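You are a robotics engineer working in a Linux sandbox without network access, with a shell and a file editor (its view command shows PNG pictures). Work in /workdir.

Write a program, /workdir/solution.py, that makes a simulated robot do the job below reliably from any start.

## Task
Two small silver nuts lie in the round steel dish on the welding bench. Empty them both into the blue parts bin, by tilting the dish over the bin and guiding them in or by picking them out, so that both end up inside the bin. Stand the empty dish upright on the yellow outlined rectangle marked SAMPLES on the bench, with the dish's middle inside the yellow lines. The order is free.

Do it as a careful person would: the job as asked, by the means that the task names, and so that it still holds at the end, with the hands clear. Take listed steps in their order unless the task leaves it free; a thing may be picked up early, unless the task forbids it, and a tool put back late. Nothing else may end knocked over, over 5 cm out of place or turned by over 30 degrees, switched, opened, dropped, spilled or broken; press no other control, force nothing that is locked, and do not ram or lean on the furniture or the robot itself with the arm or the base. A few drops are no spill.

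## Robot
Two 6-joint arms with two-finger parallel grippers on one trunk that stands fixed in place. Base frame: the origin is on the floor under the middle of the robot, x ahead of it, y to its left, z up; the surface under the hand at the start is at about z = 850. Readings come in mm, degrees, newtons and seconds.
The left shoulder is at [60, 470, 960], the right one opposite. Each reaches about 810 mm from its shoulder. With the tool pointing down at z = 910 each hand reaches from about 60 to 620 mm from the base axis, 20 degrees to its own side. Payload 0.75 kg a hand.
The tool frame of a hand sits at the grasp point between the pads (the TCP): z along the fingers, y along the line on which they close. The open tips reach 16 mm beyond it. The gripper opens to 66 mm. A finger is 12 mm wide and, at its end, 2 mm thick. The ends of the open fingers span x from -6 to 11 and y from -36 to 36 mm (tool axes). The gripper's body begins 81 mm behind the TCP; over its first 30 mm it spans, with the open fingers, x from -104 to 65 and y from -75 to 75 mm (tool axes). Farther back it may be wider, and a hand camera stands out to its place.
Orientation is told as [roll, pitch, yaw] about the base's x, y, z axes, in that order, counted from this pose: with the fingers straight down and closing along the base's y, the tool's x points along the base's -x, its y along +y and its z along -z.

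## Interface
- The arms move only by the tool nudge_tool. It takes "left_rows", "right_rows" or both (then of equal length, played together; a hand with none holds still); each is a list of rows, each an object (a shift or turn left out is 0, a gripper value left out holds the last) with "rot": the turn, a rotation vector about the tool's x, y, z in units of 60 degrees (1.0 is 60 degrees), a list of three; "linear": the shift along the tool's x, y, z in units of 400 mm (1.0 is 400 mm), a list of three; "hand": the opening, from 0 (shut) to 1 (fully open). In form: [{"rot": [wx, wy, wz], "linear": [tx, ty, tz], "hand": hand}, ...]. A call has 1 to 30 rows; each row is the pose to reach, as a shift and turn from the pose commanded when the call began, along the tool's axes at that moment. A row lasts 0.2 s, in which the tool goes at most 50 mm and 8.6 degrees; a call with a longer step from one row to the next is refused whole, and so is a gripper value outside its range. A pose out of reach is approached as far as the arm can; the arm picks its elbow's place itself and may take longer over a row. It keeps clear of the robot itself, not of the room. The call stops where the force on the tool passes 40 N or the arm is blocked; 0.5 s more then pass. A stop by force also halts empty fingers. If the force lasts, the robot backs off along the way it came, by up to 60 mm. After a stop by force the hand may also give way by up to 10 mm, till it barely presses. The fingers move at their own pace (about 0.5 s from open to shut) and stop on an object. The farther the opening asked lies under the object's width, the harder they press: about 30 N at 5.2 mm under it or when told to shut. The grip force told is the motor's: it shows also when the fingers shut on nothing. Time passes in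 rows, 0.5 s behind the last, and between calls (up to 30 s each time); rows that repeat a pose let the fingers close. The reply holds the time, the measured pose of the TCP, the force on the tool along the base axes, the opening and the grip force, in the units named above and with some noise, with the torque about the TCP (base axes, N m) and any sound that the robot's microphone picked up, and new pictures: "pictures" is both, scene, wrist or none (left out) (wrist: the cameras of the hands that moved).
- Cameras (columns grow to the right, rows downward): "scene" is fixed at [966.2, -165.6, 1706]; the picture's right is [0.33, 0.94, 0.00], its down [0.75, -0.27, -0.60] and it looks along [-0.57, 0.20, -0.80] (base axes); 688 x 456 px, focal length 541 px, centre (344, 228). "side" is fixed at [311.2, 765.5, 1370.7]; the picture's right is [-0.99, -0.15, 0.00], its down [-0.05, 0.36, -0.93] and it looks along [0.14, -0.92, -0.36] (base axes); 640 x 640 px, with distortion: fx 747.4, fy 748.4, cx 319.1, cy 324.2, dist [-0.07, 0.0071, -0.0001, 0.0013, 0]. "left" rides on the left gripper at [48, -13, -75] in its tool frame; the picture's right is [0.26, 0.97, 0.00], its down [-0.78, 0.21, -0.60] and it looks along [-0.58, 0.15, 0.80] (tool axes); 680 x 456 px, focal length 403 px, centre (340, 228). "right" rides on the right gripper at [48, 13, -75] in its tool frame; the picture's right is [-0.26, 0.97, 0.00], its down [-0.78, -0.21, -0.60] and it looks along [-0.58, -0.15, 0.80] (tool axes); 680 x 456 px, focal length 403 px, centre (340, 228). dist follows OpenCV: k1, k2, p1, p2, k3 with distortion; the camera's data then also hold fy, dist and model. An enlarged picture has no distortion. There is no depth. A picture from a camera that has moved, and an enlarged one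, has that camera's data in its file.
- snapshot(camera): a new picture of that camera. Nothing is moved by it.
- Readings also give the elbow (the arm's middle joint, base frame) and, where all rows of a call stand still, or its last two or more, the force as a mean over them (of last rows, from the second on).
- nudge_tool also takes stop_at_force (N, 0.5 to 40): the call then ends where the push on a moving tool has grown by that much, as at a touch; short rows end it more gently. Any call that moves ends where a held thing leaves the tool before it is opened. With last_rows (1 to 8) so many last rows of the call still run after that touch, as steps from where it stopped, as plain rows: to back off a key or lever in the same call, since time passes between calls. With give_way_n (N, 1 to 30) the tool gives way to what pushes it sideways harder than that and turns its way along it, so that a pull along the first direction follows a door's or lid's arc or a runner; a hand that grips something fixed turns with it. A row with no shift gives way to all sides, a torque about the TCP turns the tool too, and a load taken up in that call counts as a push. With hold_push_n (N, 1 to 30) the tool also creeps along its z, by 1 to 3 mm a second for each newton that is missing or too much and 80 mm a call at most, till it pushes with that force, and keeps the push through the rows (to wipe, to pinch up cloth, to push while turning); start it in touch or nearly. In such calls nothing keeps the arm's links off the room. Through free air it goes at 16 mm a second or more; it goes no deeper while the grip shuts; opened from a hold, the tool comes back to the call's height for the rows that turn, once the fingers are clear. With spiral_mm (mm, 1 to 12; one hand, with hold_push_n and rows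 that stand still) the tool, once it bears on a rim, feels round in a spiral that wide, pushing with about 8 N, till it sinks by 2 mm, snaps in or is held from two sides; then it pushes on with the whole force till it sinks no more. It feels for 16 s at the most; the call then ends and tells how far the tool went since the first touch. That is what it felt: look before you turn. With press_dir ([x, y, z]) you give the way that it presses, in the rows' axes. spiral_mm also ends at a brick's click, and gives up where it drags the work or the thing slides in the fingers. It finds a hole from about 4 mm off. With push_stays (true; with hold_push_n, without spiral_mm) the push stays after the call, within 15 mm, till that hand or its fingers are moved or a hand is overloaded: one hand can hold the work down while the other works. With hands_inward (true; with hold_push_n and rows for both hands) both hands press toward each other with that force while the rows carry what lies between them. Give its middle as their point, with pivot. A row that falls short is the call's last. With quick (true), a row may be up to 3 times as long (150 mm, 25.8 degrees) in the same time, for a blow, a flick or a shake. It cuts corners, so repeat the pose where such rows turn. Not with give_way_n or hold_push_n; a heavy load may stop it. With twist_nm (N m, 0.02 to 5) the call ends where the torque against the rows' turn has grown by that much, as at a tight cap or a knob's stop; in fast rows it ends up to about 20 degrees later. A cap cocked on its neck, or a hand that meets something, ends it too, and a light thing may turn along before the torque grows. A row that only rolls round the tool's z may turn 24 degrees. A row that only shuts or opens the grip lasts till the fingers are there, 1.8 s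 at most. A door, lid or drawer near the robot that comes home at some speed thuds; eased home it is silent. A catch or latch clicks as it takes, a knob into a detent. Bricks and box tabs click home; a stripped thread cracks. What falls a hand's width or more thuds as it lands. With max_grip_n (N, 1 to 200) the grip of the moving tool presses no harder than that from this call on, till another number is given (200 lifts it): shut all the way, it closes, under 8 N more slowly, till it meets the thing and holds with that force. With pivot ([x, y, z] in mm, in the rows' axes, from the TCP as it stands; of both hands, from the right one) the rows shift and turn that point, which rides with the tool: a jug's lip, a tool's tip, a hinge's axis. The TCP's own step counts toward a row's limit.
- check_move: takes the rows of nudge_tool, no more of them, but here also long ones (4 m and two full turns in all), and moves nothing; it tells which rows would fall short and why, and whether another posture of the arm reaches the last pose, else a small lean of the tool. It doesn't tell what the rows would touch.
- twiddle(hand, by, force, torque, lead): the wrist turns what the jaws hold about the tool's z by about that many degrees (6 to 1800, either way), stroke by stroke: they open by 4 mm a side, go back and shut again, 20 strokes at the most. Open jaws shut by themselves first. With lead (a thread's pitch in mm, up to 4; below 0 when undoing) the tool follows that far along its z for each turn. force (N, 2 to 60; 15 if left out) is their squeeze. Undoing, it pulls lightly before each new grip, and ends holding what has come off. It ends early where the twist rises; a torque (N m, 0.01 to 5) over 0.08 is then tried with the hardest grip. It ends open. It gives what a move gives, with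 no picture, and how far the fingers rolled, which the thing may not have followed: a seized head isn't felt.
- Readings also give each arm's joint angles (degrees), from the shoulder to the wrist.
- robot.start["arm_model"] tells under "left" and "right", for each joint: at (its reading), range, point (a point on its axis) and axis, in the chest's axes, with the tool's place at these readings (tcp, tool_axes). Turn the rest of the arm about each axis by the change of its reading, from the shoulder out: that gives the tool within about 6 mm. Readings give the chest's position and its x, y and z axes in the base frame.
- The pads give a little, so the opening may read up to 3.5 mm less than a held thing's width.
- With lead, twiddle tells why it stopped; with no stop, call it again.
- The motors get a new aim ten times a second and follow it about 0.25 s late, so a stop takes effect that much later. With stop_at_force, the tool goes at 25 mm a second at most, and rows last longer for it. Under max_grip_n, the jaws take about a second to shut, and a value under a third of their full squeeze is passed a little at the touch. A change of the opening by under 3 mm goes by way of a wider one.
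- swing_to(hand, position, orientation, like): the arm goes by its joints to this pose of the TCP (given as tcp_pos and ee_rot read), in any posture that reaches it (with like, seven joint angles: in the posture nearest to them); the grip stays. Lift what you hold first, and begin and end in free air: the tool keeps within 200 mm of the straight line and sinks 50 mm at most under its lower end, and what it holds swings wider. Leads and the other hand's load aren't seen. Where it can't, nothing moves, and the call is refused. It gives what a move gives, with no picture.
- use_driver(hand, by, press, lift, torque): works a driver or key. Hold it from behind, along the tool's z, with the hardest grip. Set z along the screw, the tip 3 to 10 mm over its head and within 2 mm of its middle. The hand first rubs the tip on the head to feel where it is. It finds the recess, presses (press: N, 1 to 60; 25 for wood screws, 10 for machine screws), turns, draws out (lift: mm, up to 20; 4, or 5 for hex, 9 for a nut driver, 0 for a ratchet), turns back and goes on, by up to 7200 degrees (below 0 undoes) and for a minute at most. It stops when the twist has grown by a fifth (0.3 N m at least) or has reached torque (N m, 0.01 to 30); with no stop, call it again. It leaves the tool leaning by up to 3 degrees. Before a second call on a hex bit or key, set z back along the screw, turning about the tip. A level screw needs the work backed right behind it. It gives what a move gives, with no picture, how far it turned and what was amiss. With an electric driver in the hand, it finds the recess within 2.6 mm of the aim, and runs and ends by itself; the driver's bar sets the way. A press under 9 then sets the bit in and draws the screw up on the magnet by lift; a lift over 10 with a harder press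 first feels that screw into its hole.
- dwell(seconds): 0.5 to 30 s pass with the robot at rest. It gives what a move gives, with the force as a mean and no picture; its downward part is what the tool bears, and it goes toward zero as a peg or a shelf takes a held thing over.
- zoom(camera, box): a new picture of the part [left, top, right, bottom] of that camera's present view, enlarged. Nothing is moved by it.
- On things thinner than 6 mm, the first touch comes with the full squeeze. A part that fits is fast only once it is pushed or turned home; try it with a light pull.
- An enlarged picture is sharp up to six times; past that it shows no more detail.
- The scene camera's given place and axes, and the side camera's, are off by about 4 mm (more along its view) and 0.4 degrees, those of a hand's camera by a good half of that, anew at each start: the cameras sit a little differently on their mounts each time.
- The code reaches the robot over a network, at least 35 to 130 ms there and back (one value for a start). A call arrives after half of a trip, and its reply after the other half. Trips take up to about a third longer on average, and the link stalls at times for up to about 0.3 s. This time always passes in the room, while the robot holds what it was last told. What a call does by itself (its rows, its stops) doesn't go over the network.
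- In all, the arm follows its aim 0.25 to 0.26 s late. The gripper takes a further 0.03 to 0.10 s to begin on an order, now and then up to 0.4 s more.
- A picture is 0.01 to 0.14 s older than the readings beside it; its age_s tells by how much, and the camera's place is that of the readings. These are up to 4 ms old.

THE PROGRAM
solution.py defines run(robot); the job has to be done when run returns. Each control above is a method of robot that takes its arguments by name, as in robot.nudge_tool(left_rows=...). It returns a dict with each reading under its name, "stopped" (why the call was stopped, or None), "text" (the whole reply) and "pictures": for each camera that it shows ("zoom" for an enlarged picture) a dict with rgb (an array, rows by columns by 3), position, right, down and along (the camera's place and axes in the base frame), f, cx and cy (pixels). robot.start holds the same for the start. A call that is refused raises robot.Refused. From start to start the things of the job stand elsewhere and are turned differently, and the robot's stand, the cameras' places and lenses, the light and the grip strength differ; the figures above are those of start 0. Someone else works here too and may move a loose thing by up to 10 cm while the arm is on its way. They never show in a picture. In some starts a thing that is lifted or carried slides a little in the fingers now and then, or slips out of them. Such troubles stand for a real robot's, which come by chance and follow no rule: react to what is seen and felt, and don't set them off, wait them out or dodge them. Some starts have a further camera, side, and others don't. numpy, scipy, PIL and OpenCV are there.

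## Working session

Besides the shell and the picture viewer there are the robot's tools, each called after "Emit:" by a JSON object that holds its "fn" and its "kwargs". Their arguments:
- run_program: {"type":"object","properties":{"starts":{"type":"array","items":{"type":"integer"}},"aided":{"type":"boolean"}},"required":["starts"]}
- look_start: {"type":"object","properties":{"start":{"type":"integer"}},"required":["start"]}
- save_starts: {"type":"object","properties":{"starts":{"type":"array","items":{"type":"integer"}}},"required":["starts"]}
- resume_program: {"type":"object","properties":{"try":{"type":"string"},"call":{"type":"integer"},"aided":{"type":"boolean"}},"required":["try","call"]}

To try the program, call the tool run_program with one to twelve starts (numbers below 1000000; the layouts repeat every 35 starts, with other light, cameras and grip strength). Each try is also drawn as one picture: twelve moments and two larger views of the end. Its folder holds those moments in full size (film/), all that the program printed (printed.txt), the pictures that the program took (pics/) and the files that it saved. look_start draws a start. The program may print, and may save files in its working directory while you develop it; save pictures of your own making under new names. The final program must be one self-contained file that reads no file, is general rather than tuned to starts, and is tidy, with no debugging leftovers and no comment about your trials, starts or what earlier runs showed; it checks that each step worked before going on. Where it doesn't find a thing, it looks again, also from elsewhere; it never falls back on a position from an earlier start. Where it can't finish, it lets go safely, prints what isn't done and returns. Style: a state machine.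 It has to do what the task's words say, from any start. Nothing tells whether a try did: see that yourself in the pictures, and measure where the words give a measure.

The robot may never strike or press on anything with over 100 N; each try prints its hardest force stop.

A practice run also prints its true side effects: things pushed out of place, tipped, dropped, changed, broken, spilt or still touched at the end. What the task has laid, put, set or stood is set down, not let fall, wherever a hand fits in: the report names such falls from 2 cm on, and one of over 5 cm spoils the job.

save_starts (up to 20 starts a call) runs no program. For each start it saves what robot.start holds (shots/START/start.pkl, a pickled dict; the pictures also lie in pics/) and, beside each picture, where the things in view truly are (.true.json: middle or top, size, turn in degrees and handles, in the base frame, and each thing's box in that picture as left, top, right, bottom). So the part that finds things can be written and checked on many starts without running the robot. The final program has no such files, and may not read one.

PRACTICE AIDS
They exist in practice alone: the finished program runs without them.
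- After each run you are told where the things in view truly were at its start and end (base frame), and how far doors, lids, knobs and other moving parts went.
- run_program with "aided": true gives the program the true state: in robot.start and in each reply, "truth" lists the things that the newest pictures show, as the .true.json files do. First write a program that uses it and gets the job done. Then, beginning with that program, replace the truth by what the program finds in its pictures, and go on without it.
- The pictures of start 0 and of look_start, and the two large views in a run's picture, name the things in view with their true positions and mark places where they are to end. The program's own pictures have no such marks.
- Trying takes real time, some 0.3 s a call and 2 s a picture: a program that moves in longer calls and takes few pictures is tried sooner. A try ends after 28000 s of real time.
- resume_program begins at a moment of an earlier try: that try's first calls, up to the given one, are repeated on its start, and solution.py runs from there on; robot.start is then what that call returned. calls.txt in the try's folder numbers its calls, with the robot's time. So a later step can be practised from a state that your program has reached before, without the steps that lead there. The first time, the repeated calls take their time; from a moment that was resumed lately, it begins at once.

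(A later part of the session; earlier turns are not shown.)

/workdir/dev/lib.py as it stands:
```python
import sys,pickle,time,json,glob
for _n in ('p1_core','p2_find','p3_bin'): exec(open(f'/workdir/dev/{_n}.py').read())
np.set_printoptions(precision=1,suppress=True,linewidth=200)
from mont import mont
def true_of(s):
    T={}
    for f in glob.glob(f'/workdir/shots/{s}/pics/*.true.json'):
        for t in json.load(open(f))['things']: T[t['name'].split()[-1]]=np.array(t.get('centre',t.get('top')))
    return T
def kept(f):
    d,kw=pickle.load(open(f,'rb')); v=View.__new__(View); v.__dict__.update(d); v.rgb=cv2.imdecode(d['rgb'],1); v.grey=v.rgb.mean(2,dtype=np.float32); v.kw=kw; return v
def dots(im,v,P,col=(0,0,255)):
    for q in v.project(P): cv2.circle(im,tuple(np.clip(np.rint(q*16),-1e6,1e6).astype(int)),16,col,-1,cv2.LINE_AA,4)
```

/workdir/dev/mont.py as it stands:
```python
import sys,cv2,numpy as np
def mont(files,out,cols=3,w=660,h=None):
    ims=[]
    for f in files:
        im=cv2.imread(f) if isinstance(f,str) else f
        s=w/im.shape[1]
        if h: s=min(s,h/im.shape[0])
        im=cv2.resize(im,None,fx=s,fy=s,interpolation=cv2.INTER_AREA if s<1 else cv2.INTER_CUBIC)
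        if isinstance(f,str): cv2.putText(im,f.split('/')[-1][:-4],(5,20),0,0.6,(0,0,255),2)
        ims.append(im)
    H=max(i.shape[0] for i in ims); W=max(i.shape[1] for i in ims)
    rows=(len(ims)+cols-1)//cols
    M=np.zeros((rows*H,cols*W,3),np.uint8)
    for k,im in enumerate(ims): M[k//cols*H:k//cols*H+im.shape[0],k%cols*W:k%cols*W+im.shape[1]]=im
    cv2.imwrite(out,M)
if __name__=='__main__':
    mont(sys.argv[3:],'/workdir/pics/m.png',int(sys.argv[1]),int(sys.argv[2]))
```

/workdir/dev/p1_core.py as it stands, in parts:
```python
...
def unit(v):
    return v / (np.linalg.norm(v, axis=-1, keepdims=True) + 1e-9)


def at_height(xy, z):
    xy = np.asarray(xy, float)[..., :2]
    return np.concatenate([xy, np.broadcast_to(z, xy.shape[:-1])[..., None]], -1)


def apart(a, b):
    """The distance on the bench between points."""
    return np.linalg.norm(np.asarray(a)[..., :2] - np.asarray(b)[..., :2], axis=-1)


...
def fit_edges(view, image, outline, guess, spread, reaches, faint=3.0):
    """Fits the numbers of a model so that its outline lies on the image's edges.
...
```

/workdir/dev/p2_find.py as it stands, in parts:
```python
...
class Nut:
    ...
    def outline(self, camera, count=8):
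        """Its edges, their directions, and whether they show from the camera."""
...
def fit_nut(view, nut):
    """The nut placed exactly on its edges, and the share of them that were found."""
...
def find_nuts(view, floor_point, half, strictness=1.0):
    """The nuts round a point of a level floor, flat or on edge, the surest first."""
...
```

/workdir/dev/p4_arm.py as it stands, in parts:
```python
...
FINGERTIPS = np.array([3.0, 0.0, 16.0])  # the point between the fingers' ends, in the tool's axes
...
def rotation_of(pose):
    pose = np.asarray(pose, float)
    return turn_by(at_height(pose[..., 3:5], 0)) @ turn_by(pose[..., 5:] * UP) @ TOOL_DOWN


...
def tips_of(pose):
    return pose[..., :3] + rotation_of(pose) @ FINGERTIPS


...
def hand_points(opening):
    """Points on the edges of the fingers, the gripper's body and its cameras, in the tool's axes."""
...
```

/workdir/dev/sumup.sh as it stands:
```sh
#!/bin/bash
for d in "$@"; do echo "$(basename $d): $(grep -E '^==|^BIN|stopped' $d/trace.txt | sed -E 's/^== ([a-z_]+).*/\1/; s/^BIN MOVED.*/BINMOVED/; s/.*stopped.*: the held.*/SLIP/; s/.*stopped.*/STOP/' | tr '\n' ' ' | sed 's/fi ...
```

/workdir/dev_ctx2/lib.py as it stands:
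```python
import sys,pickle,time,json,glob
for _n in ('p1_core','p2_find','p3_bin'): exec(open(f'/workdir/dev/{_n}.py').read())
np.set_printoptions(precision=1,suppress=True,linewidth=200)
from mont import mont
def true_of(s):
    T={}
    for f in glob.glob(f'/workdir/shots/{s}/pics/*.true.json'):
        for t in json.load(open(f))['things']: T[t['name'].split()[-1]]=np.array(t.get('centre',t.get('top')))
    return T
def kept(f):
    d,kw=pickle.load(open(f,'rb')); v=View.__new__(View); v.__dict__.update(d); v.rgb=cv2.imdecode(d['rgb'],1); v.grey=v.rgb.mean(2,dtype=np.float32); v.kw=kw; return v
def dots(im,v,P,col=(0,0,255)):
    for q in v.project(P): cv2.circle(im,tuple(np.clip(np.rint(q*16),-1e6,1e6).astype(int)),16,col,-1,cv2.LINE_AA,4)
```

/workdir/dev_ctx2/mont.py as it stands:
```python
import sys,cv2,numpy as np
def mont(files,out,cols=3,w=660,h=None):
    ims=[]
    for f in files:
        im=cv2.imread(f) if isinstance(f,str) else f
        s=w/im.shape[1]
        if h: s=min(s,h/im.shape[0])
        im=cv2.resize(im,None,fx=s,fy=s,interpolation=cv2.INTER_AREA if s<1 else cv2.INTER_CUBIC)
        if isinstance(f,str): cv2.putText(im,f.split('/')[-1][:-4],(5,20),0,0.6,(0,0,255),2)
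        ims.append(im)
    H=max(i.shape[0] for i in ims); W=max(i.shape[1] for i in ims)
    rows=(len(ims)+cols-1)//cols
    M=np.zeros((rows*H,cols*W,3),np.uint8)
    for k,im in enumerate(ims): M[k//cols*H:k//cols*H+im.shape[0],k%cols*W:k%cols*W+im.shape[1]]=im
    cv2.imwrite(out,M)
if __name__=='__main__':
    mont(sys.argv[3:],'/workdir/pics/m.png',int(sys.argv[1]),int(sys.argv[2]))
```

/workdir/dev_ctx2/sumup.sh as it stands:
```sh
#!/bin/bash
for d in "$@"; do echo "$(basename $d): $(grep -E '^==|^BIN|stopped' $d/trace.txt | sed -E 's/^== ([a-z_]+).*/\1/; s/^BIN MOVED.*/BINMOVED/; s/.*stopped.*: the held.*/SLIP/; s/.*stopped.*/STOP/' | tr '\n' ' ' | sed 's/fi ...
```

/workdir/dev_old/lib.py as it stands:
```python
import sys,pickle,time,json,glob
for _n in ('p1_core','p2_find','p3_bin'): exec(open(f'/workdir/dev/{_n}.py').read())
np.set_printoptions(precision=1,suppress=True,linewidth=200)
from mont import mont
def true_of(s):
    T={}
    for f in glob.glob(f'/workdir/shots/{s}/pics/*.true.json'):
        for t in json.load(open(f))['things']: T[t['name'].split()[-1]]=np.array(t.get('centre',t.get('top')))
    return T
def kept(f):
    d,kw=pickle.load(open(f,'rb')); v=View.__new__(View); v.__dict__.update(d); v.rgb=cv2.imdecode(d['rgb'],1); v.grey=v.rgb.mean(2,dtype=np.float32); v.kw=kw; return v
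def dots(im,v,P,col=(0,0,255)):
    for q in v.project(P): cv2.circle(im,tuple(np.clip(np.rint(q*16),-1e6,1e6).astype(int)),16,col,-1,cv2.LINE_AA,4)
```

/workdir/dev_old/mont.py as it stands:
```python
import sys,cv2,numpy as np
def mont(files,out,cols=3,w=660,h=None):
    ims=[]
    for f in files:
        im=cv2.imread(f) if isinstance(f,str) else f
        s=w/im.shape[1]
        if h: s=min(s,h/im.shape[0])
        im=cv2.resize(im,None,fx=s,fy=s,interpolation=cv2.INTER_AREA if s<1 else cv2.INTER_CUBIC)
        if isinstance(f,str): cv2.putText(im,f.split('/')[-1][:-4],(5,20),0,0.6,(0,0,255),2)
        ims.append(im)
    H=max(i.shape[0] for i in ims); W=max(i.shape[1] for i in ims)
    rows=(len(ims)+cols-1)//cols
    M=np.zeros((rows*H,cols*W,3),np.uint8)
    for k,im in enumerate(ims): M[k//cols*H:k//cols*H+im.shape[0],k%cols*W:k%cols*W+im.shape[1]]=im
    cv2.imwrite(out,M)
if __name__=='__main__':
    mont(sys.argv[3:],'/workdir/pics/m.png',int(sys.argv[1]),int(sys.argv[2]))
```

Emit:
{"fn": "run_program", "kwargs": {"starts": [0,1,2,3,4,11], "aided": true}}

```text
start 0: the program ran to its end; ended at 168 s after 124 calls; force stops 0; side effects: none; picture: runs/016_start0/film.png
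truly, at the start (base frame, mm): M10 nut middle [440.0, 80.0, 868.0], turned -90.0 degrees; parts bin middle [615.0, 117.0, 912.0], turned 1.0 degrees; M10 nut middle [440.0, 35.0, 868.0], turned -90.0 degrees; steel parts dish middle [440.0, 60.0, 871.0], turned -90.0 degrees; yellow marked square top [580.0, -160.0, 850.0], turned -90.0 degrees
truly, at the end (base frame, mm): M10 nut middle [658.0, 192.0, 858.0], turned 28.0 degrees; parts bin middle [615.0, 117.0, 912.0], turned 1.0 degrees; M10 nut middle [666.0, 139.0, 858.0], turned -173.0 degrees; steel parts dish middle [580.0, -157.0, 871.0], turned -116.0 degrees; yellow marked square top [580.0, -160.0, 850.0], turned -90.0 degrees; marker pen middle [625.0, 325.0, 859.0], turned -88.0 degrees
DELIVER_NUT was interrupted: the held thing left the tool
Done: both nuts are in the bin and the dish stands on the yellow rectangle.

start 1: the program ran to its end; ended at 910 s after 490 calls; force stops 0; side effects: none; picture: runs/016_start1/film.png
truly, at the start (base frame, mm): M10 nut middle [390.0, 30.0, 868.0], turned -90.0 degrees; parts bin middle [570.0, 50.0, 912.0], turned 0.0 degrees; M10 nut middle [390.0, -15.0, 868.0], turned -90.0 degrees; steel parts dish middle [390.0, 10.0, 871.0], turned -90.0 degrees; yellow marked square top [530.0, -210.0, 850.0], turned -90.0 degrees
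truly, at the end (base frame, mm): M10 nut middle [609.0, 96.0, 862.0], turned -106.0 degrees; parts bin middle [576.0, 50.0, 912.0], turned 1.0 degrees; M10 nut middle [496.0, 5.0, 854.0], turned -89.0 degrees; steel parts dish middle [527.0, -203.0, 871.0], turned -110.0 degrees; yellow marked square top [530.0, -210.0, 850.0], turned -90.0 degrees; marker pen middle [575.0, 275.0, 859.0], turned -88.0 degrees; scouring pad middle [660.0, -260.0, 856.0], turned -2.0 degrees
truly, parts that move: brush start button slides from 0 (shut) to 4 (open) mm: -0 at the start, -0 to -0 on the way, -0 at the end; welding torch trigger slides from 0 (shut) to 5 (open) mm: -0 at the start, -0 to -0 on the way, -0 at the end
DELIVER_NUT was interrupted: the held thing left the tool
Not done: 1 of the nuts can't be seen in the bin.

start 2: the program ran to its end; ended at 177 s after 126 calls; force stops 0; side effects: none; picture: runs/016_start2/film.png
truly, at the start (base frame, mm): M10 nut middle [440.0, 130.0, 868.0], turned -90.0 degrees; parts bin middle [620.0, 150.0, 912.0], turned 0.0 degrees; M10 nut middle [440.0, 85.0, 868.0], turned -90.0 degrees; steel parts dish middle [440.0, 110.0, 871.0], turned -90.0 degrees; yellow marked square top [580.0, -110.0, 850.0], turned -90.0 degrees
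truly, at the end (base frame, mm): M10 nut middle [677.0, 201.0, 862.0], turned -78.0 degrees; parts bin middle [620.0, 150.0, 912.0], turned 0.0 degrees; M10 nut middle [666.0, 188.0, 858.0], turned 91.0 degrees; steel parts dish middle [586.0, -111.0, 871.0], turned -113.0 degrees; yellow marked square top [580.0, -110.0, 850.0], turned -90.0 degrees; marker pen middle [625.0, 375.0, 859.0], turned -88.0 degrees
DELIVER_NUT was interrupted: the held thing left the tool
Done: both nuts are in the bin and the dish stands on the yellow rectangle.

start 3: the program ran to its end; ended at 318 s after 181 calls; force stops 0; side effects: none; picture: runs/016_start3/film.png
truly, at the start (base frame, mm): M10 nut middle [440.0, 80.0, 868.0], turned -90.0 degrees; parts bin middle [620.0, 100.0, 912.0], turned 0.0 degrees; M10 nut middle [440.0, 35.0, 868.0], turned -90.0 degrees; steel parts dish middle [440.0, 60.0, 871.0], turned -90.0 degrees; yellow marked square top [580.0, -160.0, 850.0], turned -90.0 degrees
truly, at the end (base frame, mm): M10 nut middle [671.0, 162.0, 858.0], turned 166.0 degrees; parts bin middle [620.0, 100.0, 912.0], turned 0.0 degrees; M10 nut middle [557.0, 131.0, 862.0], turned -97.0 degrees; steel parts dish middle [590.0, -163.0, 871.0], turned -116.0 degrees; yellow marked square top [580.0, -160.0, 850.0], turned -90.0 degrees; marker pen middle [625.0, 325.0, 859.0], turned -88.0 degrees
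truly, parts that move: brush start button slides from 0 (shut) to 4 (open) mm: -0 at the start, -0 to -0 on the way, -0 at the end
DELIVER_NUT was interrupted: the held thing left the tool
Done: both nuts are in the bin and the dish stands on the yellow rectangle.

start 4: the program ran to its end; ended at 219 s after 142 calls; force stops 0; side effects: none; picture: runs/016_start4/film.png
truly, at the start (base frame, mm): M10 nut middle [390.0, 130.0, 868.0], turned -90.0 degrees; parts bin middle [570.0, 150.0, 912.0], turned 0.0 degrees; M10 nut middle [390.0, 85.0, 868.0], turned -90.0 degrees; steel parts dish middle [390.0, 110.0, 871.0], turned -90.0 degrees; yellow marked square top [530.0, -110.0, 850.0], turned -90.0 degrees
truly, at the end (base frame, mm): M10 nut middle [549.0, 194.0, 858.0], turned -180.0 degrees; parts bin middle [570.0, 150.0, 912.0], turned 0.0 degrees; M10 nut middle [526.0, 167.0, 862.0], turned -4.0 degrees; steel parts dish middle [539.0, -115.0, 871.0], turned -119.0 degrees; yellow marked square top [530.0, -110.0, 850.0], turned -90.0 degrees; marker pen middle [575.0, 375.0, 859.0], turned -88.0 degrees
DELIVER_NUT was interrupted: the held thing left the tool
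Done: both nuts are in the bin and the dish stands on the yellow rectangle.

start 11: the program ran to its end; ended at 250 s after 160 calls; force stops 0; side effects: none; picture: runs/016_start11/film.png
truly, at the start (base frame, mm): M10 nut middle [390.0, 130.0, 868.0], turned -90.0 degrees; parts bin middle [570.0, 150.0, 912.0], turned 0.0 degrees; M10 nut middle [390.0, 85.0, 868.0], turned -90.0 degrees; steel parts dish middle [390.0, 110.0, 871.0], turned -90.0 degrees; yellow marked square top [530.0, -110.0, 850.0], turned -90.0 degrees
truly, at the end (base frame, mm): M10 nut middle [544.0, 160.0, 858.0], turned -112.0 degrees; parts bin middle [570.0, 150.0, 912.0], turned 0.0 degrees; M10 nut middle [586.0, 189.0, 858.0], turned 44.0 degrees; steel parts dish middle [522.0, -107.0, 871.0], turned -103.0 degrees; yellow marked square top [530.0, -110.0, 850.0], turned -90.0 degrees; marker pen middle [575.0, 375.0, 859.0], turned -88.0 degrees
DELIVER_NUT was interrupted: the held thing left the tool
Done: both nuts are in the bin and the dish stands on the yellow rectangle.
```

```bash
cd /workdir; dev/sumup.sh runs/016*; grep -nE '^==|DROP|find_nuts Nut|plan_pick|stopped' runs/016_start1/trace.txt | cut -c1-220 | head -80
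```

```text
016_start0: survey NUT find_nut pick_nut recover survey NUT find_nut DISH finish 
016_start1: survey find_nut pick_nut recover survey NUT find_nut search_bin search_dish search_bench pick_nut grasp_dish carry_dish check_dish find_nut search_bin search_dish search_bench pick_nut find_nut search_bin search_dish search_bench pick_nut find_nut search_bin search_dish search_bench pick_nut find_nut search_bin search_dish search_bench pick_nut find_nut search_bin search_dish search_bench pick_nut find_nut search_bin search_dish search_bench pick_nut find_nut search_bin search_dish search_bench pick_nut find_nut search_bin search_dish search_bench pick_nut find_nut search_bin search_dish search_bench pick_nut find_nut search_bin search_dish search_bench pick_nut find_nut search_bin search_dish search_bench pick_nut finish 
016_start11: survey find_nut pick_nut recover survey NUT find_nut search_bin search_dish search_bench pick_nut grasp_dish carry_dish check_dish find_nut search_bin search_dish search_bench pick_nut deliver_nut check_bin find_nut check_dish finish 
016_start2: survey NUT find_nut pick_nut recover survey NUT find_nut DISH finish 
016_start3: survey find_nut pick_nut recover survey NUT find_nut search_bin search_dish search_bench pick_nut grasp_dish carry_dish check_dish find_nut search_bin search_dish search_bench pick_nut find_nut search_bin search_dish search_bench pick_nut deliver_nut check_bin find_nut check_dish finish 
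016_start4: survey NUT find_nut pick_nut recover survey find_nut search_bin search_dish search_bench pick_nut deliver_nut check_bin find_nut DISH finish 
2:== survey in_bin 0
9:== find_nut in_bin 0
21:    find_nuts Nut([386.1 -17.6 868. ] 56 0.63) Nut([387.9  27.6 868. ] -6 0.58)
22:== pick_nut in_bin 0
23:    plan_pick [386.1 -17.3 880.3 -12.    0.8 -94. ]
30:    find_nuts Nut([393.  -18.2 868. ] -0 0.80)
42:DROP 1 [ 477.8   18.  1023.7]
45:== recover in_bin 0
47:== survey in_bin 0
53:== find_nut in_bin 0
64:    find_nuts Nut([387.8  27.  868. ] -1 0.65)
65:== pick_nut in_bin 0
66:    plan_pick [387.7  24.  880.    0.   -0.  -91.2]
73:    find_nuts Nut([390.6  27.7 868. ] 1 0.62)
85:== deliver_nut in_bin 0
106:== check_bin in_bin 0
120:    find_nuts Nut([485.   21.9 858. ] 3 0.57)
122:== find_nut in_bin 0
134:== search_bin in_bin 0
140:    find_nuts Nut([482.3  20.2 858. ] 2 0.81)
150:== search_dish in_bin 0
173:== search_bench in_bin 0
176:    find_nuts Nut([483.    0.9 854. ] -0 0.82)
177:== pick_nut in_bin 0
178:    plan_pick None
179:== grasp_dish in_bin 0
208:== carry_dish in_bin 0
242:== check_dish in_bin 0
247:== find_nut in_bin 0
260:== search_bin in_bin 0
267:    find_nuts Nut([482.6  19.8 858. ] 0 0.83)
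268:    find_nuts Nut([602.3 100.3 862.5] 157 EDGE 0.58)
276:    find_nuts Nut([601.7 102.2 862.5] 166 EDGE 0.50)
277:== search_dish in_bin 1 [601.7 102.2 862.5]
301:== search_bench in_bin 1 [601.7 102.2 862.5]
305:    find_nuts Nut([477.   11.9 854. ] -1 0.84)
306:== pick_nut in_bin 1 [601.7 102.2 862.5]
307:    plan_pick [469.3  16.5 863.6 -22.4 -37.9 -30.5]
314:    find_nuts Nut([487.4  32.9 854. ] 15 0.73)
326:== find_nut in_bin 1 [601.7 102.2 862.5]
340:== search_bin in_bin 1 [601.7 102.2 862.5]
347:    find_nuts Nut([653.1 -14.6 862.5] 72 EDGE 0.49)
356:    find_nuts Nut([600.8 102.6 862.5] 162 EDGE 0.56)
357:== search_dish in_bin 1 [600.8 102.6 862.5]
381:== search_bench in_bin 1 [600.8 102.6 862.5]
385:    find_nuts Nut([479.9  12.4 854. ] -2 0.81)
386:== pick_nut in_bin 1 [600.8 102.6 862.5]
387:    plan_pick [473.1  16.6 864.2 -20.9 -34.1 -31.5]
394:    find_nuts Nut([486.3  30.5 854. ] 13 0.63)
407:== find_nut in_bin 1 [600.8 102.6 862.5]
421:== search_bin in_bin 1 [600.8 102.6 862.5]
428:    find_nuts Nut([655.8 -19.8 862.5] 72 EDGE 0.50)
429:    find_nuts Nut([601.  102.7 862.5] 157 EDGE 0.56)
437:    find_nuts Nut([599.2 100.3 862.5] 164 EDGE 0.50)
438:== search_dish in_bin 1 [599.2 100.3 862.5]
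462:== search_bench in_bin 1 [599.2 100.3 862.5]
466:    find_nuts Nut([478.9   3.  854. ] -1 0.85)
475:    find_nuts Nut([476.2   4.3 854. ] 2 0.79)
478:    find_nuts Nut([479.8   7.2 854. ] -2 0.82)
481:    find_nuts Nut([482.9   7.5 854. ] 1 0.86) Nut([ 528.9 -159.1  858.5] 13 EDGE 0.53) Nut([ 520.8 -168.3  858.5] 28 EDGE 0.51)
487:    find_nuts Nut([685.3  68.  858.5] 27 EDGE 0.52) Nut([701.9  36.1 858.5] 25 EDGE 0.51)
488:== pick_nut in_bin 1 [599.2 100.3 862.5]
489:    plan_pick None
490:== find_nut in_bin 1 [599.2 100.3 862.5]
503:== search_bin in_bin 1 [599.2 100.3 862.5]
510:    find_nuts Nut([485.5  16.4 858. ] -1 0.81)
519:    find_nuts Nut([599.7 102.4 862.5] 161 EDGE 0.55)
520:== search_dish in_bin 1 [599.7 102.4 862.5]
544:== search_bench in_bin 1 [599.7 102.4 862.5]
548:    find_nuts Nut([479.5   6.9 854. ] 4 0.75)
551:    find_nuts Nut([482.   25.  858.5] 13 EDGE 0.49)
552:== pick_nut in_bin 1 [599.7 102.4 862.5]
553:    plan_pick [470.5  30.8 863.6 -19.8 -39.3 -26.7]
560:    find_nuts Nut([486.9  30.8 854. ] 12 0.69)
573:== find_nut in_bin 1 [599.7 102.4 862.5]
587:== search_bin in_bin 1 [599.7 102.4 862.5]
594:    find_nuts Nut([485.5  16.1 858. ] -0 0.56)
595:    find_nuts Nut([600.3 105.  858. ] 40 0.45)
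603:    find_nuts Nut([599.4 102.6 862.5] 163 EDGE 0.59)
604:== search_dish in_bin 1 [599.4 102.6 862.5]
```

```bash
cd /workdir; sed -n '301,326p;381,407p;552,573p' runs/016_start1/trace.txt | cut -c1-200; grep -n 'plan_pick' runs/016_start1/trace.txt | cut -c1-120; cat dev/t_v.py; cat dev/mark.py
```

```text
== search_bench in_bin 1 [601.7 102.2 862.5]
  r t=206.3 tips [ 305.3 -353.3 1093.1] [  0.   0. 100.] lag [ 5.  -0.5 -3.9  0.5  0.6  0.1] F [13  4  5] op 66.0 0.2
  l t=209.1 tips [ 456.   134.2 1030. ] [ -7.3  -6.8 -89.1] lag [ 0.6  2.3  2.3 -0.3  0.2  0. ] F [-20  15 -11] op 66.0 0.0
  view 43 left
    find_nuts Nut([477.   11.9 854. ] -1 0.84)
== pick_nut in_bin 1 [601.7 102.2 862.5]
    plan_pick [469.3  16.5 863.6 -22.4 -37.9 -30.5]
  l t=213.6 tips [ 478.6   12.4 1016.7] [-22.4 -37.9 -30.5] lag [ 1.8  0.2 -9.6  0.8  0.9  0.1] F [ 2 -1 -2] op 33.9 0.0
  l t=215.5 tips [459.8  23.9 881.4] [-22.4 -37.9 -30.5] lag [ 1.9  0.8  8.4 -0.1 -0.5  0.5] F [ 3 -3  5] op 33.9 0.1
  view 44 left
  view 45 scene
    spot_bin Place([568.7  50.3] 0.3) 0.96
    fit_bin Place([567.9  55.7] 0.7) 5.65 [-0.1 -0. ] 0.84
    find_nuts Nut([487.4  32.9 854. ] 15 0.73)
    error left [-16.6 -23.4  -2.2   2.3  -3.9   0. ] mount [ 2.  -0.5  0. ] 1.00
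  l t=218.3 tips [470.8  13.1 861.8] [-22.3 -37.4 -31. ] lag [-4.2  1.8  1.6  0.3  0.3  0.3] F [-11  11   3] op 33.9 0.0
  l t=219.5 tips [477.3  12.3 858.5] [-22.6 -38.2 -30.9] lag [-3.8  2.2  2.1  0.   0.4 -0.1] F [-10  10   4] op 33.9 0.0
  l t=220.6 tips [479.3  11.7 855.4] [-22.4 -38.3 -30.5] lag [-1.5  2.   3.  -0.1  0.5  0.1] F [-7  7  5] op 33.9 0.0
  l t=221.8 tips [480.2  11.1 854.6] [-22.2 -38.4 -30.6] lag [ 1.6  1.2  6.2 -0.3  0.   0.4] F [ 1 -1  4] op 33.9 0.0
  l t=223.0 tips [478.4  10.8 851.4] [-22.1 -37.9 -31. ] lag [ 2.9  0.1  7.  -0.2 -0.4  0.5] F [ 3 -3  5] op 33.9 0.0
  l t=224.1 tips [477.6  11.1 849.7] [-22.2 -37.5 -31. ] lag [ 3.4 -0.7  9.3 -0.4 -0.5 -0.1] F [ 2 -2  8] op 34.2 1.1
  l t=225.3 tips [478.   11.3 850. ] [-22.  -37.4 -30.4] lag [ 4.4 -1.3 13.5 -0.9 -0.9 -0.3] F [0 2 9] op 34.5 1.1
  l t=226.5 tips [477.7  11.5 850.1] [-22.  -37.4 -30.4] lag [ 4.1 -1.1  8.1 -0.9 -0.8 -0.6] F [2 0 2] op 34.2 0.5
  l t=227.8 tips [475.   11.2 849.4] [-22.  -37.4 -30.4] lag [ 1.5 -1.4  7.5 -0.6 -0.3 -0. ] F [ 2 -1  5] op 0.0 20.7
  l t=229.2 tips [469.8   4.7 850.2] [-22.  -37.4 -30.4] lag [-3.7 -7.7  8.3 -1.5 -0.2 -0.6] F [ 1 -5  6] op 33.3 0.0
== find_nut in_bin 1 [601.7 102.2 862.5]
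== search_bench in_bin 1 [600.8 102.6 862.5]
  r t=275.5 tips [ 303.8 -352.  1093.8] [  0.   0. 100.] lag [ 3.4  0.8 -3.2  0.3  0.5  0.1] F [13  5  6] op 66.0 0.0
  l t=278.2 tips [ 454.7  134.4 1029.4] [ -7.3  -6.8 -89.1] lag [-0.7  2.5  1.7 -0.3  0.3 -0.1] F [-18  14 -10] op 66.0 0.1
  view 54 left
    find_nuts Nut([479.9  12.4 854. ] -2 0.81)
== pick_nut in_bin 1 [600.8 102.6 862.5]
    plan_pick [473.1  16.6 864.2 -20.9 -34.1 -31.5]
  l t=282.8 tips [ 480.9   13.6 1025.5] [-20.9 -34.1 -31.5] lag [ 1.   1.1 -0.7  0.1  0.1  0.3] F [ 8 -7  6] op 33.9 0.1
  l t=284.8 tips [463.2  22.4 882.1] [-20.9 -34.1 -31.5] lag [ 0.8 -0.6  7.5 -0.4 -0.4  0.3] F [ 3 -3  6] op 33.9 0.1
  view 55 left
  view 56 scene
    spot_bin Place([571.5  50.4] 0.7) 0.96
    fit_bin Place([570.5  56.1] 1.5) 6.20 [-0.1 -0.1] 0.91
    find_nuts Nut([486.3  30.5 854. ] 13 0.63)
    error left [-15.5 -19.9  -3.5   2.2  -3.9   0. ] mount [ 2.  -0.5  0. ] 1.00
  l t=287.4 tips [476.4  13.  863.7] [-20.5 -33.7 -31.8] lag [-2.6 -0.2  2.2 -0.1  0.1  0.3] F [-12  12   2] op 33.9 0.0
  l t=288.6 tips [479.7  12.1 860.2] [-20.8 -34.2 -31.8] lag [-2.7 -0.5  2.7 -0.1  0.3  0.2] F [-9  8  4] op 33.9 0.1
  l t=289.8 tips [480.5  12.6 856.3] [-20.8 -34.4 -31.7] lag [-2.  -0.3  2.8 -0.1  0.6 -0. ] F [-8  7  4] op 33.9 0.0
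  l t=290.9 tips [482.8  11.6 856.2] [-20.9 -34.7 -31.5] lag [ 0.7 -1.1  6.6 -0.3 -0.1  0.3] F [ 3 -3  5] op 33.9 0.0
  l t=292.1 tips [479.3  12.2 851.7] [-20.7 -33.9 -31.8] lag [ 0.2 -1.2  6.2 -0.5 -0.   0.3] F [ 2 -3  6] op 33.9 0.0
  l t=293.3 tips [479.2  12.8 848.4] [-20.4 -34.  -31.8] lag [-0.5 -0.8  6.9 -0.4  0.1  0.2] F [-8  9  6] op 33.9 0.1
  l t=294.4 tips [481.3  11.5 848.3] [-20.5 -34.2 -31.7] lag [ 0.8 -1.7 10.7 -0.8 -0.3 -0. ] F [-5  4  9] op 34.2 0.2
  l t=295.6 tips [481.4  11.5 848.2] [-20.1 -33.8 -31.5] lag [ 2.2 -2.5 14.6 -1.1 -1.  -0.1] F [-4  4  9] op 34.2 0.4
  l t=296.8 tips [480.9  11.9 848.3] [-20.1 -33.8 -31.5] lag [ 1.8 -2.2  7.6 -0.9 -0.6 -0.4] F [-4  5  3] op 33.9 0.1
  l t=298.1 tips [480.   12.1 847.8] [-20.1 -33.8 -31.5] lag [ 0.9 -2.   7.2 -0.7 -0.4  0.2] F [-5  6  3] op 0.0 21.1
  l t=299.5 tips [473.9   5.7 848.3] [-20.1 -33.8 -31.5] lag [-5.1 -8.3  7.7 -1.2 -0.1 -0.5] F [-6  2  4] op 33.3 0.0
== find_nut in_bin 1 [600.8 102.6 862.5]
== pick_nut in_bin 1 [599.7 102.4 862.5]
    plan_pick [470.5  30.8 863.6 -19.8 -39.3 -26.7]
  l t=422.5 tips [ 478.5   29.1 1032.5] [-19.8 -39.3 -26.7] lag [ 0.1  2.4  6.  -0.3 -0.   0.2] F [1 0 6] op 33.9 0.0
  l t=424.4 tips [460.3  36.  879.8] [-19.8 -39.3 -26.7] lag [ 1.6 -0.7  6.7 -0.3 -0.4  0.4] F [ 2 -2  6] op 33.9 0.2
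  view 83 left
  view 84 scene
    spot_bin Place([575.   50.4] 1.6) 0.96
    fit_bin Place([573.9  56.3] 2.1) 6.10 [-0.1 -0. ] 0.88
    find_nuts Nut([486.9  30.8 854. ] 12 0.69)
    error left [-17.   -8.   -3.2   2.2  -3.8   0. ] mount [ 2.  -0.5  0. ] 1.00
  l t=426.9 tips [474.3  28.1 862.7] [-19.4 -39.  -27. ] lag [-2.4  0.5  1.6 -0.   0.3  0.3] F [-10  12   3] op 33.9 0.1
  l t=428.0 tips [478.6  26.5 860.1] [-19.7 -39.6 -27. ] lag [-2.3  0.3  2.9 -0.1  0.3  0. ] F [-7  7  5] op 33.9 0.0
  l t=429.2 tips [479.8  26.  858.4] [-19.7 -39.6 -26.7] lag [-1.  -0.5  5.1 -0.3  0.  -0.2] F [-2  2  5] op 33.9 0.2
  l t=430.4 tips [480.9  26.9 856.1] [-19.4 -39.3 -26.5] lag [ 1.3 -0.4  6.8 -0.2 -0.5  0.3] F [ 2 -3  5] op 33.9 0.1
  l t=431.5 tips [478.6  26.5 852.7] [-19.6 -38.9 -27. ] lag [ 1.5 -0.6  7.5 -0.2 -0.3  0.5] F [ 3 -4  6] op 33.9 0.0
  l t=432.7 tips [478.4  27.1 848.6] [-19.6 -39.  -27.2] lag [ 1.5 -0.3  7.4 -0.1 -0.2  0.6] F [ 1 -1  6] op 33.9 0.0
  l t=433.9 tips [479.5  25.2 848.9] [-19.7 -39.2 -27.3] lag [ 2.4 -1.8 11.6 -0.7 -0.7  0.1] F [ 0 -1  8] op 34.2 0.0
  l t=435.1 tips [479.4  25.2 848.9] [-19.  -38.6 -26.8] lag [ 3.2 -3.3 15.6 -1.3 -1.1 -0.5] F [-4  5  7] op 34.2 0.6
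  l t=436.2 tips [478.6  25.6 849. ] [-19.  -38.6 -26.8] lag [ 2.5 -2.9  7.7 -1.1 -0.7 -0.5] F [2 0 2] op 33.9 0.1
  l t=437.6 tips [482.5  31.9 847.8] [-19.  -38.6 -26.8] lag [ 6.4  3.2  6.5 -0.2 -0.7  0.4] F [ 5 -2  6] op 0.0 21.3
  l t=439.0 tips [474.2  22.5 848.5] [-19.  -38.6 -26.8] lag [-1.7 -6.   7.2 -1.2 -0.1 -0.8] F [-3 -1  2] op 33.6 0.0
== find_nut in_bin 1 [599.7 102.4 862.5]
23:    plan_pick [386.1 -17.3 880.3 -12.    0.8 -94. ]
66:    plan_pick [387.7  24.  880.    0.   -0.  -91.2]
178:    plan_pick None
307:    plan_pick [469.3  16.5 863.6 -22.4 -37.9 -30.5]
387:    plan_pick [473.1  16.6 864.2 -20.9 -34.1 -31.5]
489:    plan_pick None
553:    plan_pick [470.5  30.8 863.6 -19.8 -39.3 -26.7]
655:    plan_pick None
737:    plan_pick None
819:    plan_pick None
901:    plan_pick None
983:    plan_pick None
1065:    plan_pick None
1147:    plan_pick None
from lib import *
for _n in ('p4_arm','p5_plan'): exec(open(f'/workdir/dev/{_n}.py').read())
tiles=[]
for a in sys.argv[1:]:
    if not a.endswith('pkl'): P=np.array(eval(a),float); continue
    v=kept(a); q=np.rint(v.project(P)).astype(int)
    if not v.shows(P,20): continue
    im=cv2.cvtColor(v.rgb,cv2.COLOR_RGB2BGR); w=int(60*v.pixels_per_mm(P))
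    t=cv2.resize(cv2.getRectSubPix(im,(w,w),tuple(map(float,q))),(150,150),interpolation=cv2.INTER_CUBIC)
    if t.std()<12: continue
    image=np.where(wide_patches(black_mask(v),41),np.float32(np.nan),v.grey)
    N=[spot_nuts(v,image,P,22,e)[:1] for e in (False,True)]
    cv2.putText(t,a.split('/')[-1][:4]+' '+' '.join('%d/%d'%(100*n[0].score,100*fit_nut(v,n[0])[1]) if n else '-' for n in N),(2,14),0,.42,(0,255,255),1); tiles.append(t)
while len(tiles)%9: tiles.append(tiles[0]*0)
cv2.imwrite('/workdir/pics/m.png',np.vstack([np.hstack(tiles[i:i+9]) for i in range(0,len(tiles),9)]))
from lib import *
# mark.py pkl x,y,z ... : picture with circles
v=kept(sys.argv[1]); im=cv2.cvtColor(v.rgb,cv2.COLOR_RGB2BGR)
for a in sys.argv[2:]:
    q=v.project(np.array(eval(a),float)); cv2.circle(im,tuple(np.rint(q).astype(int)),26,(0,0,255),1)
cv2.imwrite('/workdir/pics/m.png',cv2.resize(im,None,fx=1.5,fy=1.5,interpolation=cv2.INTER_CUBIC))
```

```bash
cd /workdir/dev; cat lib.py; cat > t_range.py <<'EOF'
from lib import *
import glob,re
for _n in ('p4_arm','p5_plan'): exec(open(f'/workdir/dev/{_n}.py').read())
def fit3(view,nut,spread):
    shows = nut.outline(view.position)[2]
    sight=unit(nut.middle-view.position)
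    def placed(x): return Nut(at_height(x[:2], nut.middle[2])+x[3]*sight, x[2], nut.on_edge, nut.score)
    n,share=fit_edges(view, view.grey, lambda x: (*placed(x).outline(view.position)[:2], shows),[*nut.middle[:2], nut.turn,0], np.array([5, 5, 10,spread]), (1.5,1.0, 0.6), faint=2.0)
    return placed(n),share,n[3],sight
for d in sys.argv[1:]:
    L=open(d+'/trace.txt').read().split('\n')
    for i,l in enumerate(L):
        if not l.startswith('    plan_pick [') : continue
        pose=np.array(l.split('[')[1].rstrip(']').split(),float)
        j=i
        blk=[]
        while j<len(L) and not L[j].startswith('=='): blk.append(L[j]); j+=1
        vs=[b for b in blk if b.startswith('  view')]
        fn=[b for b in blk if 'find_nuts Nut' in b]
        mv=[b for b in blk if ' tips ' in b]
        if not vs or not fn or len(mv)<5: continue
        n=int(vs[0].split()[1]); v=kept(glob.glob(d+'/v%03d_*'%n)[0])
        floor=tips_of(pose)[2]
        nuts=find_nuts(v,at_height(tips_of(pose),floor),30,0.88)
        if not nuts: continue
        nut=min(nuts,key=lambda q:apart(q.middle,tips_of(pose)))
        q,share,along,sight=fit3(v,nut,10)
        # touch height: the last move before the grip
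        k=[m for m in mv if float(m.split(' op ')[1].split()[0])>30 and float(m.split('tips [')[1].split(']')[0].split()[2])<floor+25]
        zs=[float(m.split('tips [')[1].split(']')[0].split()[2]) for m in k]
        R=rotation_of(pose); low=(hand_points(34)-FINGERTIPS)@R[2]
        print(d[-11:],n,'slant %.0f'%np.degrees(np.arccos(-sight[2])),'edge' if nut.on_edge else 'flat','share %.2f/%.2f'%(fit_nut(v,nut)[1],share),'dz size %.1f'%(q.middle[2]-nut.middle[2]),'dz touch %.1f'%(min(zs)+low.min()-floor),'op',mv[-1].split(' op ')[1].split()[0])
EOF
python3 t_range.py ../runs/016* ../runs/015*
```

```text
import sys,pickle,time,json,glob
for _n in ('p1_core','p2_find','p3_bin'): exec(open(f'/workdir/dev/{_n}.py').read())
np.set_printoptions(precision=1,suppress=True,linewidth=200)
from mont import mont
def true_of(s):
    T={}
    for f in glob.glob(f'/workdir/shots/{s}/pics/*.true.json'):
        for t in json.load(open(f))['things']: T[t['name'].split()[-1]]=np.array(t.get('centre',t.get('top')))
    return T
def kept(f):
    d,kw=pickle.load(open(f,'rb')); v=View.__new__(View); v.__dict__.update(d); v.rgb=cv2.imdecode(d['rgb'],1); v.grey=v.rgb.mean(2,dtype=np.float32); v.kw=kw; return v
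def dots(im,v,P,col=(0,0,255)):
    for q in v.project(P): cv2.circle(im,tuple(np.clip(np.rint(q*16),-1e6,1e6).astype(int)),16,col,-1,cv2.LINE_AA,4)
/016_start0 4 slant 20 flat share 0.68/0.72 dz size -4.5 dz touch -0.7 op 16.1
/016_start0 12 slant 31 flat share 0.68/0.79 dz size -4.0 dz touch -0.7 op 30.1
/016_start0 17 slant 22 flat share 0.62/0.62 dz size -6.7 dz touch -0.8 op 16.1
/016_start1 4 slant 34 flat share 0.88/0.87 dz size -1.5 dz touch 2.6 op 30.3
/016_start1 9 slant 22 flat share 0.70/0.73 dz size -2.3 dz touch -0.6 op 16.2
/016_start1 44 slant 63 flat share 0.65/0.79 dz size -5.3 dz touch -3.8 op 33.3
/016_start1 55 slant 59 flat share 0.55/0.86 dz size -7.8 dz touch -5.0 op 33.3
/016_start1 83 slant 65 flat share 0.63/0.79 dz size -5.5 dz touch -5.0 op 33.6
016_start11 4 slant 22 flat share 0.75/0.77 dz size -1.9 dz touch -0.8 op 30.1
016_start11 9 slant 21 flat share 0.74/0.70 dz size -1.2 dz touch -1.6 op 16.3
016_start11 45 slant 59 flat share 0.82/0.88 dz size -1.9 dz touch 2.1 op 16.1
/016_start2 4 slant 20 flat share 0.78/0.73 dz size -5.4 dz touch -1.9 op 16.2
/016_start2 12 slant 20 flat share 0.61/0.66 dz size -2.4 dz touch -1.4 op 30.2
/016_start2 17 slant 33 flat share 0.58/0.57 dz size -6.6 dz touch 0.0 op 16.2
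/016_start3 4 slant 31 flat share 0.70/0.80 dz size -5.9 dz touch -1.4 op 30.2
/016_start3 9 slant 20 flat share 0.66/0.68 dz size -1.0 dz touch -1.2 op 16.4
/016_start3 54 slant 25 flat share 0.72/0.73 dz size -4.8 dz touch -4.6 op 16.3
/016_start4 4 slant 20 flat share 0.68/0.74 dz size -2.2 dz touch -1.2 op 16.2
/016_start4 12 slant 21 flat share 0.62/0.65 dz size -6.8 dz touch -1.4 op 30.1
/016_start4 24 slant 56 edge share 0.70/0.75 dz size -2.3 dz touch -2.4 op 7.3
/015_start0 4 slant 32 flat share 0.69/0.88 dz size -4.5 dz touch -0.7 op 16.1
/015_start0 12 slant 20 flat share 0.76/0.73 dz size -0.9 dz touch -0.6 op 16.3
/015_start1 4 slant 34 flat share 0.88/0.79 dz size -1.4 dz touch 2.2 op 16.2
/015_start1 12 slant 21 flat share 0.69/0.75 dz size -6.3 dz touch -1.2 op 16.2
015_start11 4 slant 22 flat share 0.74/0.72 dz size -3.9 dz touch -0.8 op 16.3
015_start11 12 slant 21 flat share 0.67/0.63 dz size -3.1 dz touch -1.1 op 16.3
/015_start2 4 slant 21 flat share 0.75/0.71 dz size -1.2 dz touch -1.5 op 16.2
/015_start2 12 slant 20 flat share 0.61/0.64 dz size -2.5 dz touch -1.3 op 16.2
/015_start4 4 slant 20 flat share 0.65/0.71 dz size -2.9 dz touch -0.6 op 16.1
/015_start4 12 slant 21 flat share 0.63/0.71 dz size -4.0 dz touch -1.1 op 16.1
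/015_start5 4 slant 20 flat share 0.77/0.72 dz size -6.4 dz touch -1.4 op 16.2
/015_start5 12 slant 20 flat share 0.67/0.76 dz size -5.7 dz touch -1.6 op 16.2
```

```bash
cd /workdir; grep -B2 'plan_pick None' runs/016_start1/trace.txt | grep -v '^--' | cut -c1-170 | grep find_nuts; sed -n '644,655p' runs/016_start1/trace.txt | cut -c1-170; cd dev; python3 mark.py ../runs/016_start1/v044_left_pick_nut.pkl 487.4,32.9,854
```

```text
    find_nuts Nut([483.    0.9 854. ] -0 0.82)
    find_nuts Nut([685.3  68.  858.5] 27 EDGE 0.52) Nut([701.9  36.1 858.5] 25 EDGE 0.51)
    find_nuts Nut([704.3  36.6 858.5] 24 EDGE 0.54) Nut([700.   45.7 858.5] 26 EDGE 0.50) Nut([679.9  83.7 858.5] 27 EDGE 0.48)
    find_nuts Nut([676.1  89.7 858.5] 26 EDGE 0.50) Nut([695.9  52.1 858.5] 27 EDGE 0.49) Nut([687.6  67.9 858.5] 27 EDGE 0.48)
    find_nuts Nut([698.7  48.2 858.5] 27 EDGE 0.51) Nut([679.5  84.  858.5] 27 EDGE 0.49)
    find_nuts Nut([697.8  49.2 858.5] 26 EDGE 0.50) Nut([690.1  63.8 858.5] 27 EDGE 0.49) Nut([680.5  82.3 858.5] 27 EDGE 0.49)
    find_nuts Nut([700.   43.  858.5] 25 EDGE 0.54) Nut([676.1  89.  858.5] 27 EDGE 0.50) Nut([688.5  65.2 858.5] 27 EDGE 0.49)
    find_nuts Nut([696.1  50.1 858.5] 26 EDGE 0.50) Nut([688.5  65.3 858.5] 26 EDGE 0.49)
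    find_nuts Nut([694.5  47.3 858.5] 25 EDGE 0.54) Nut([680.3  75.7 858.5] 26 EDGE 0.52) Nut([669.2  97.6 858.5] 26 EDGE 0.49)
    find_nuts Nut([481.5  10.4 854. ] -1 0.83)
  l t=500.7 tips [ 477.2   93.4 1035.7] [-16.6 -14.4 -89.1] lag [-2.1  0.9  2.8  0.1  0.4  0.2] F [-19  14  -8] op 66.0 0.0
  view 98 left
    find_nuts Nut([483.6  10.  854. ] 1 0.86) Nut([ 523.8 -136.6  858.5] 2 EDGE 0.49)
  l t=503.7 tips [ 590.1  220.3 1025.3] [-18.5 -26.1 -89.1] lag [  1.5  -2.1 -14.1   0.4   1.6   0.5] F [23 -8  8] op 66.0 0.0
  view 99 left
    find_nuts 
  l t=505.8 tips [ 588.5  278.3 1034.5] [-11.8 -20.9 -89.1] lag [-2.3 -0.1 -1.8 -0.6  0.3  0.4] F [-14   3  -6] op 66.0 0.0
  view 100 left
    find_nuts Nut([704.3  36.6 858.5] 24 EDGE 0.54) Nut([700.   45.7 858.5] 26 EDGE 0.50) Nut([679.9  83.7 858.5] 27 EDGE 0.48)
== pick_nut in_bin 1 [599.4 102.6 862.5]
    plan_pick None
```

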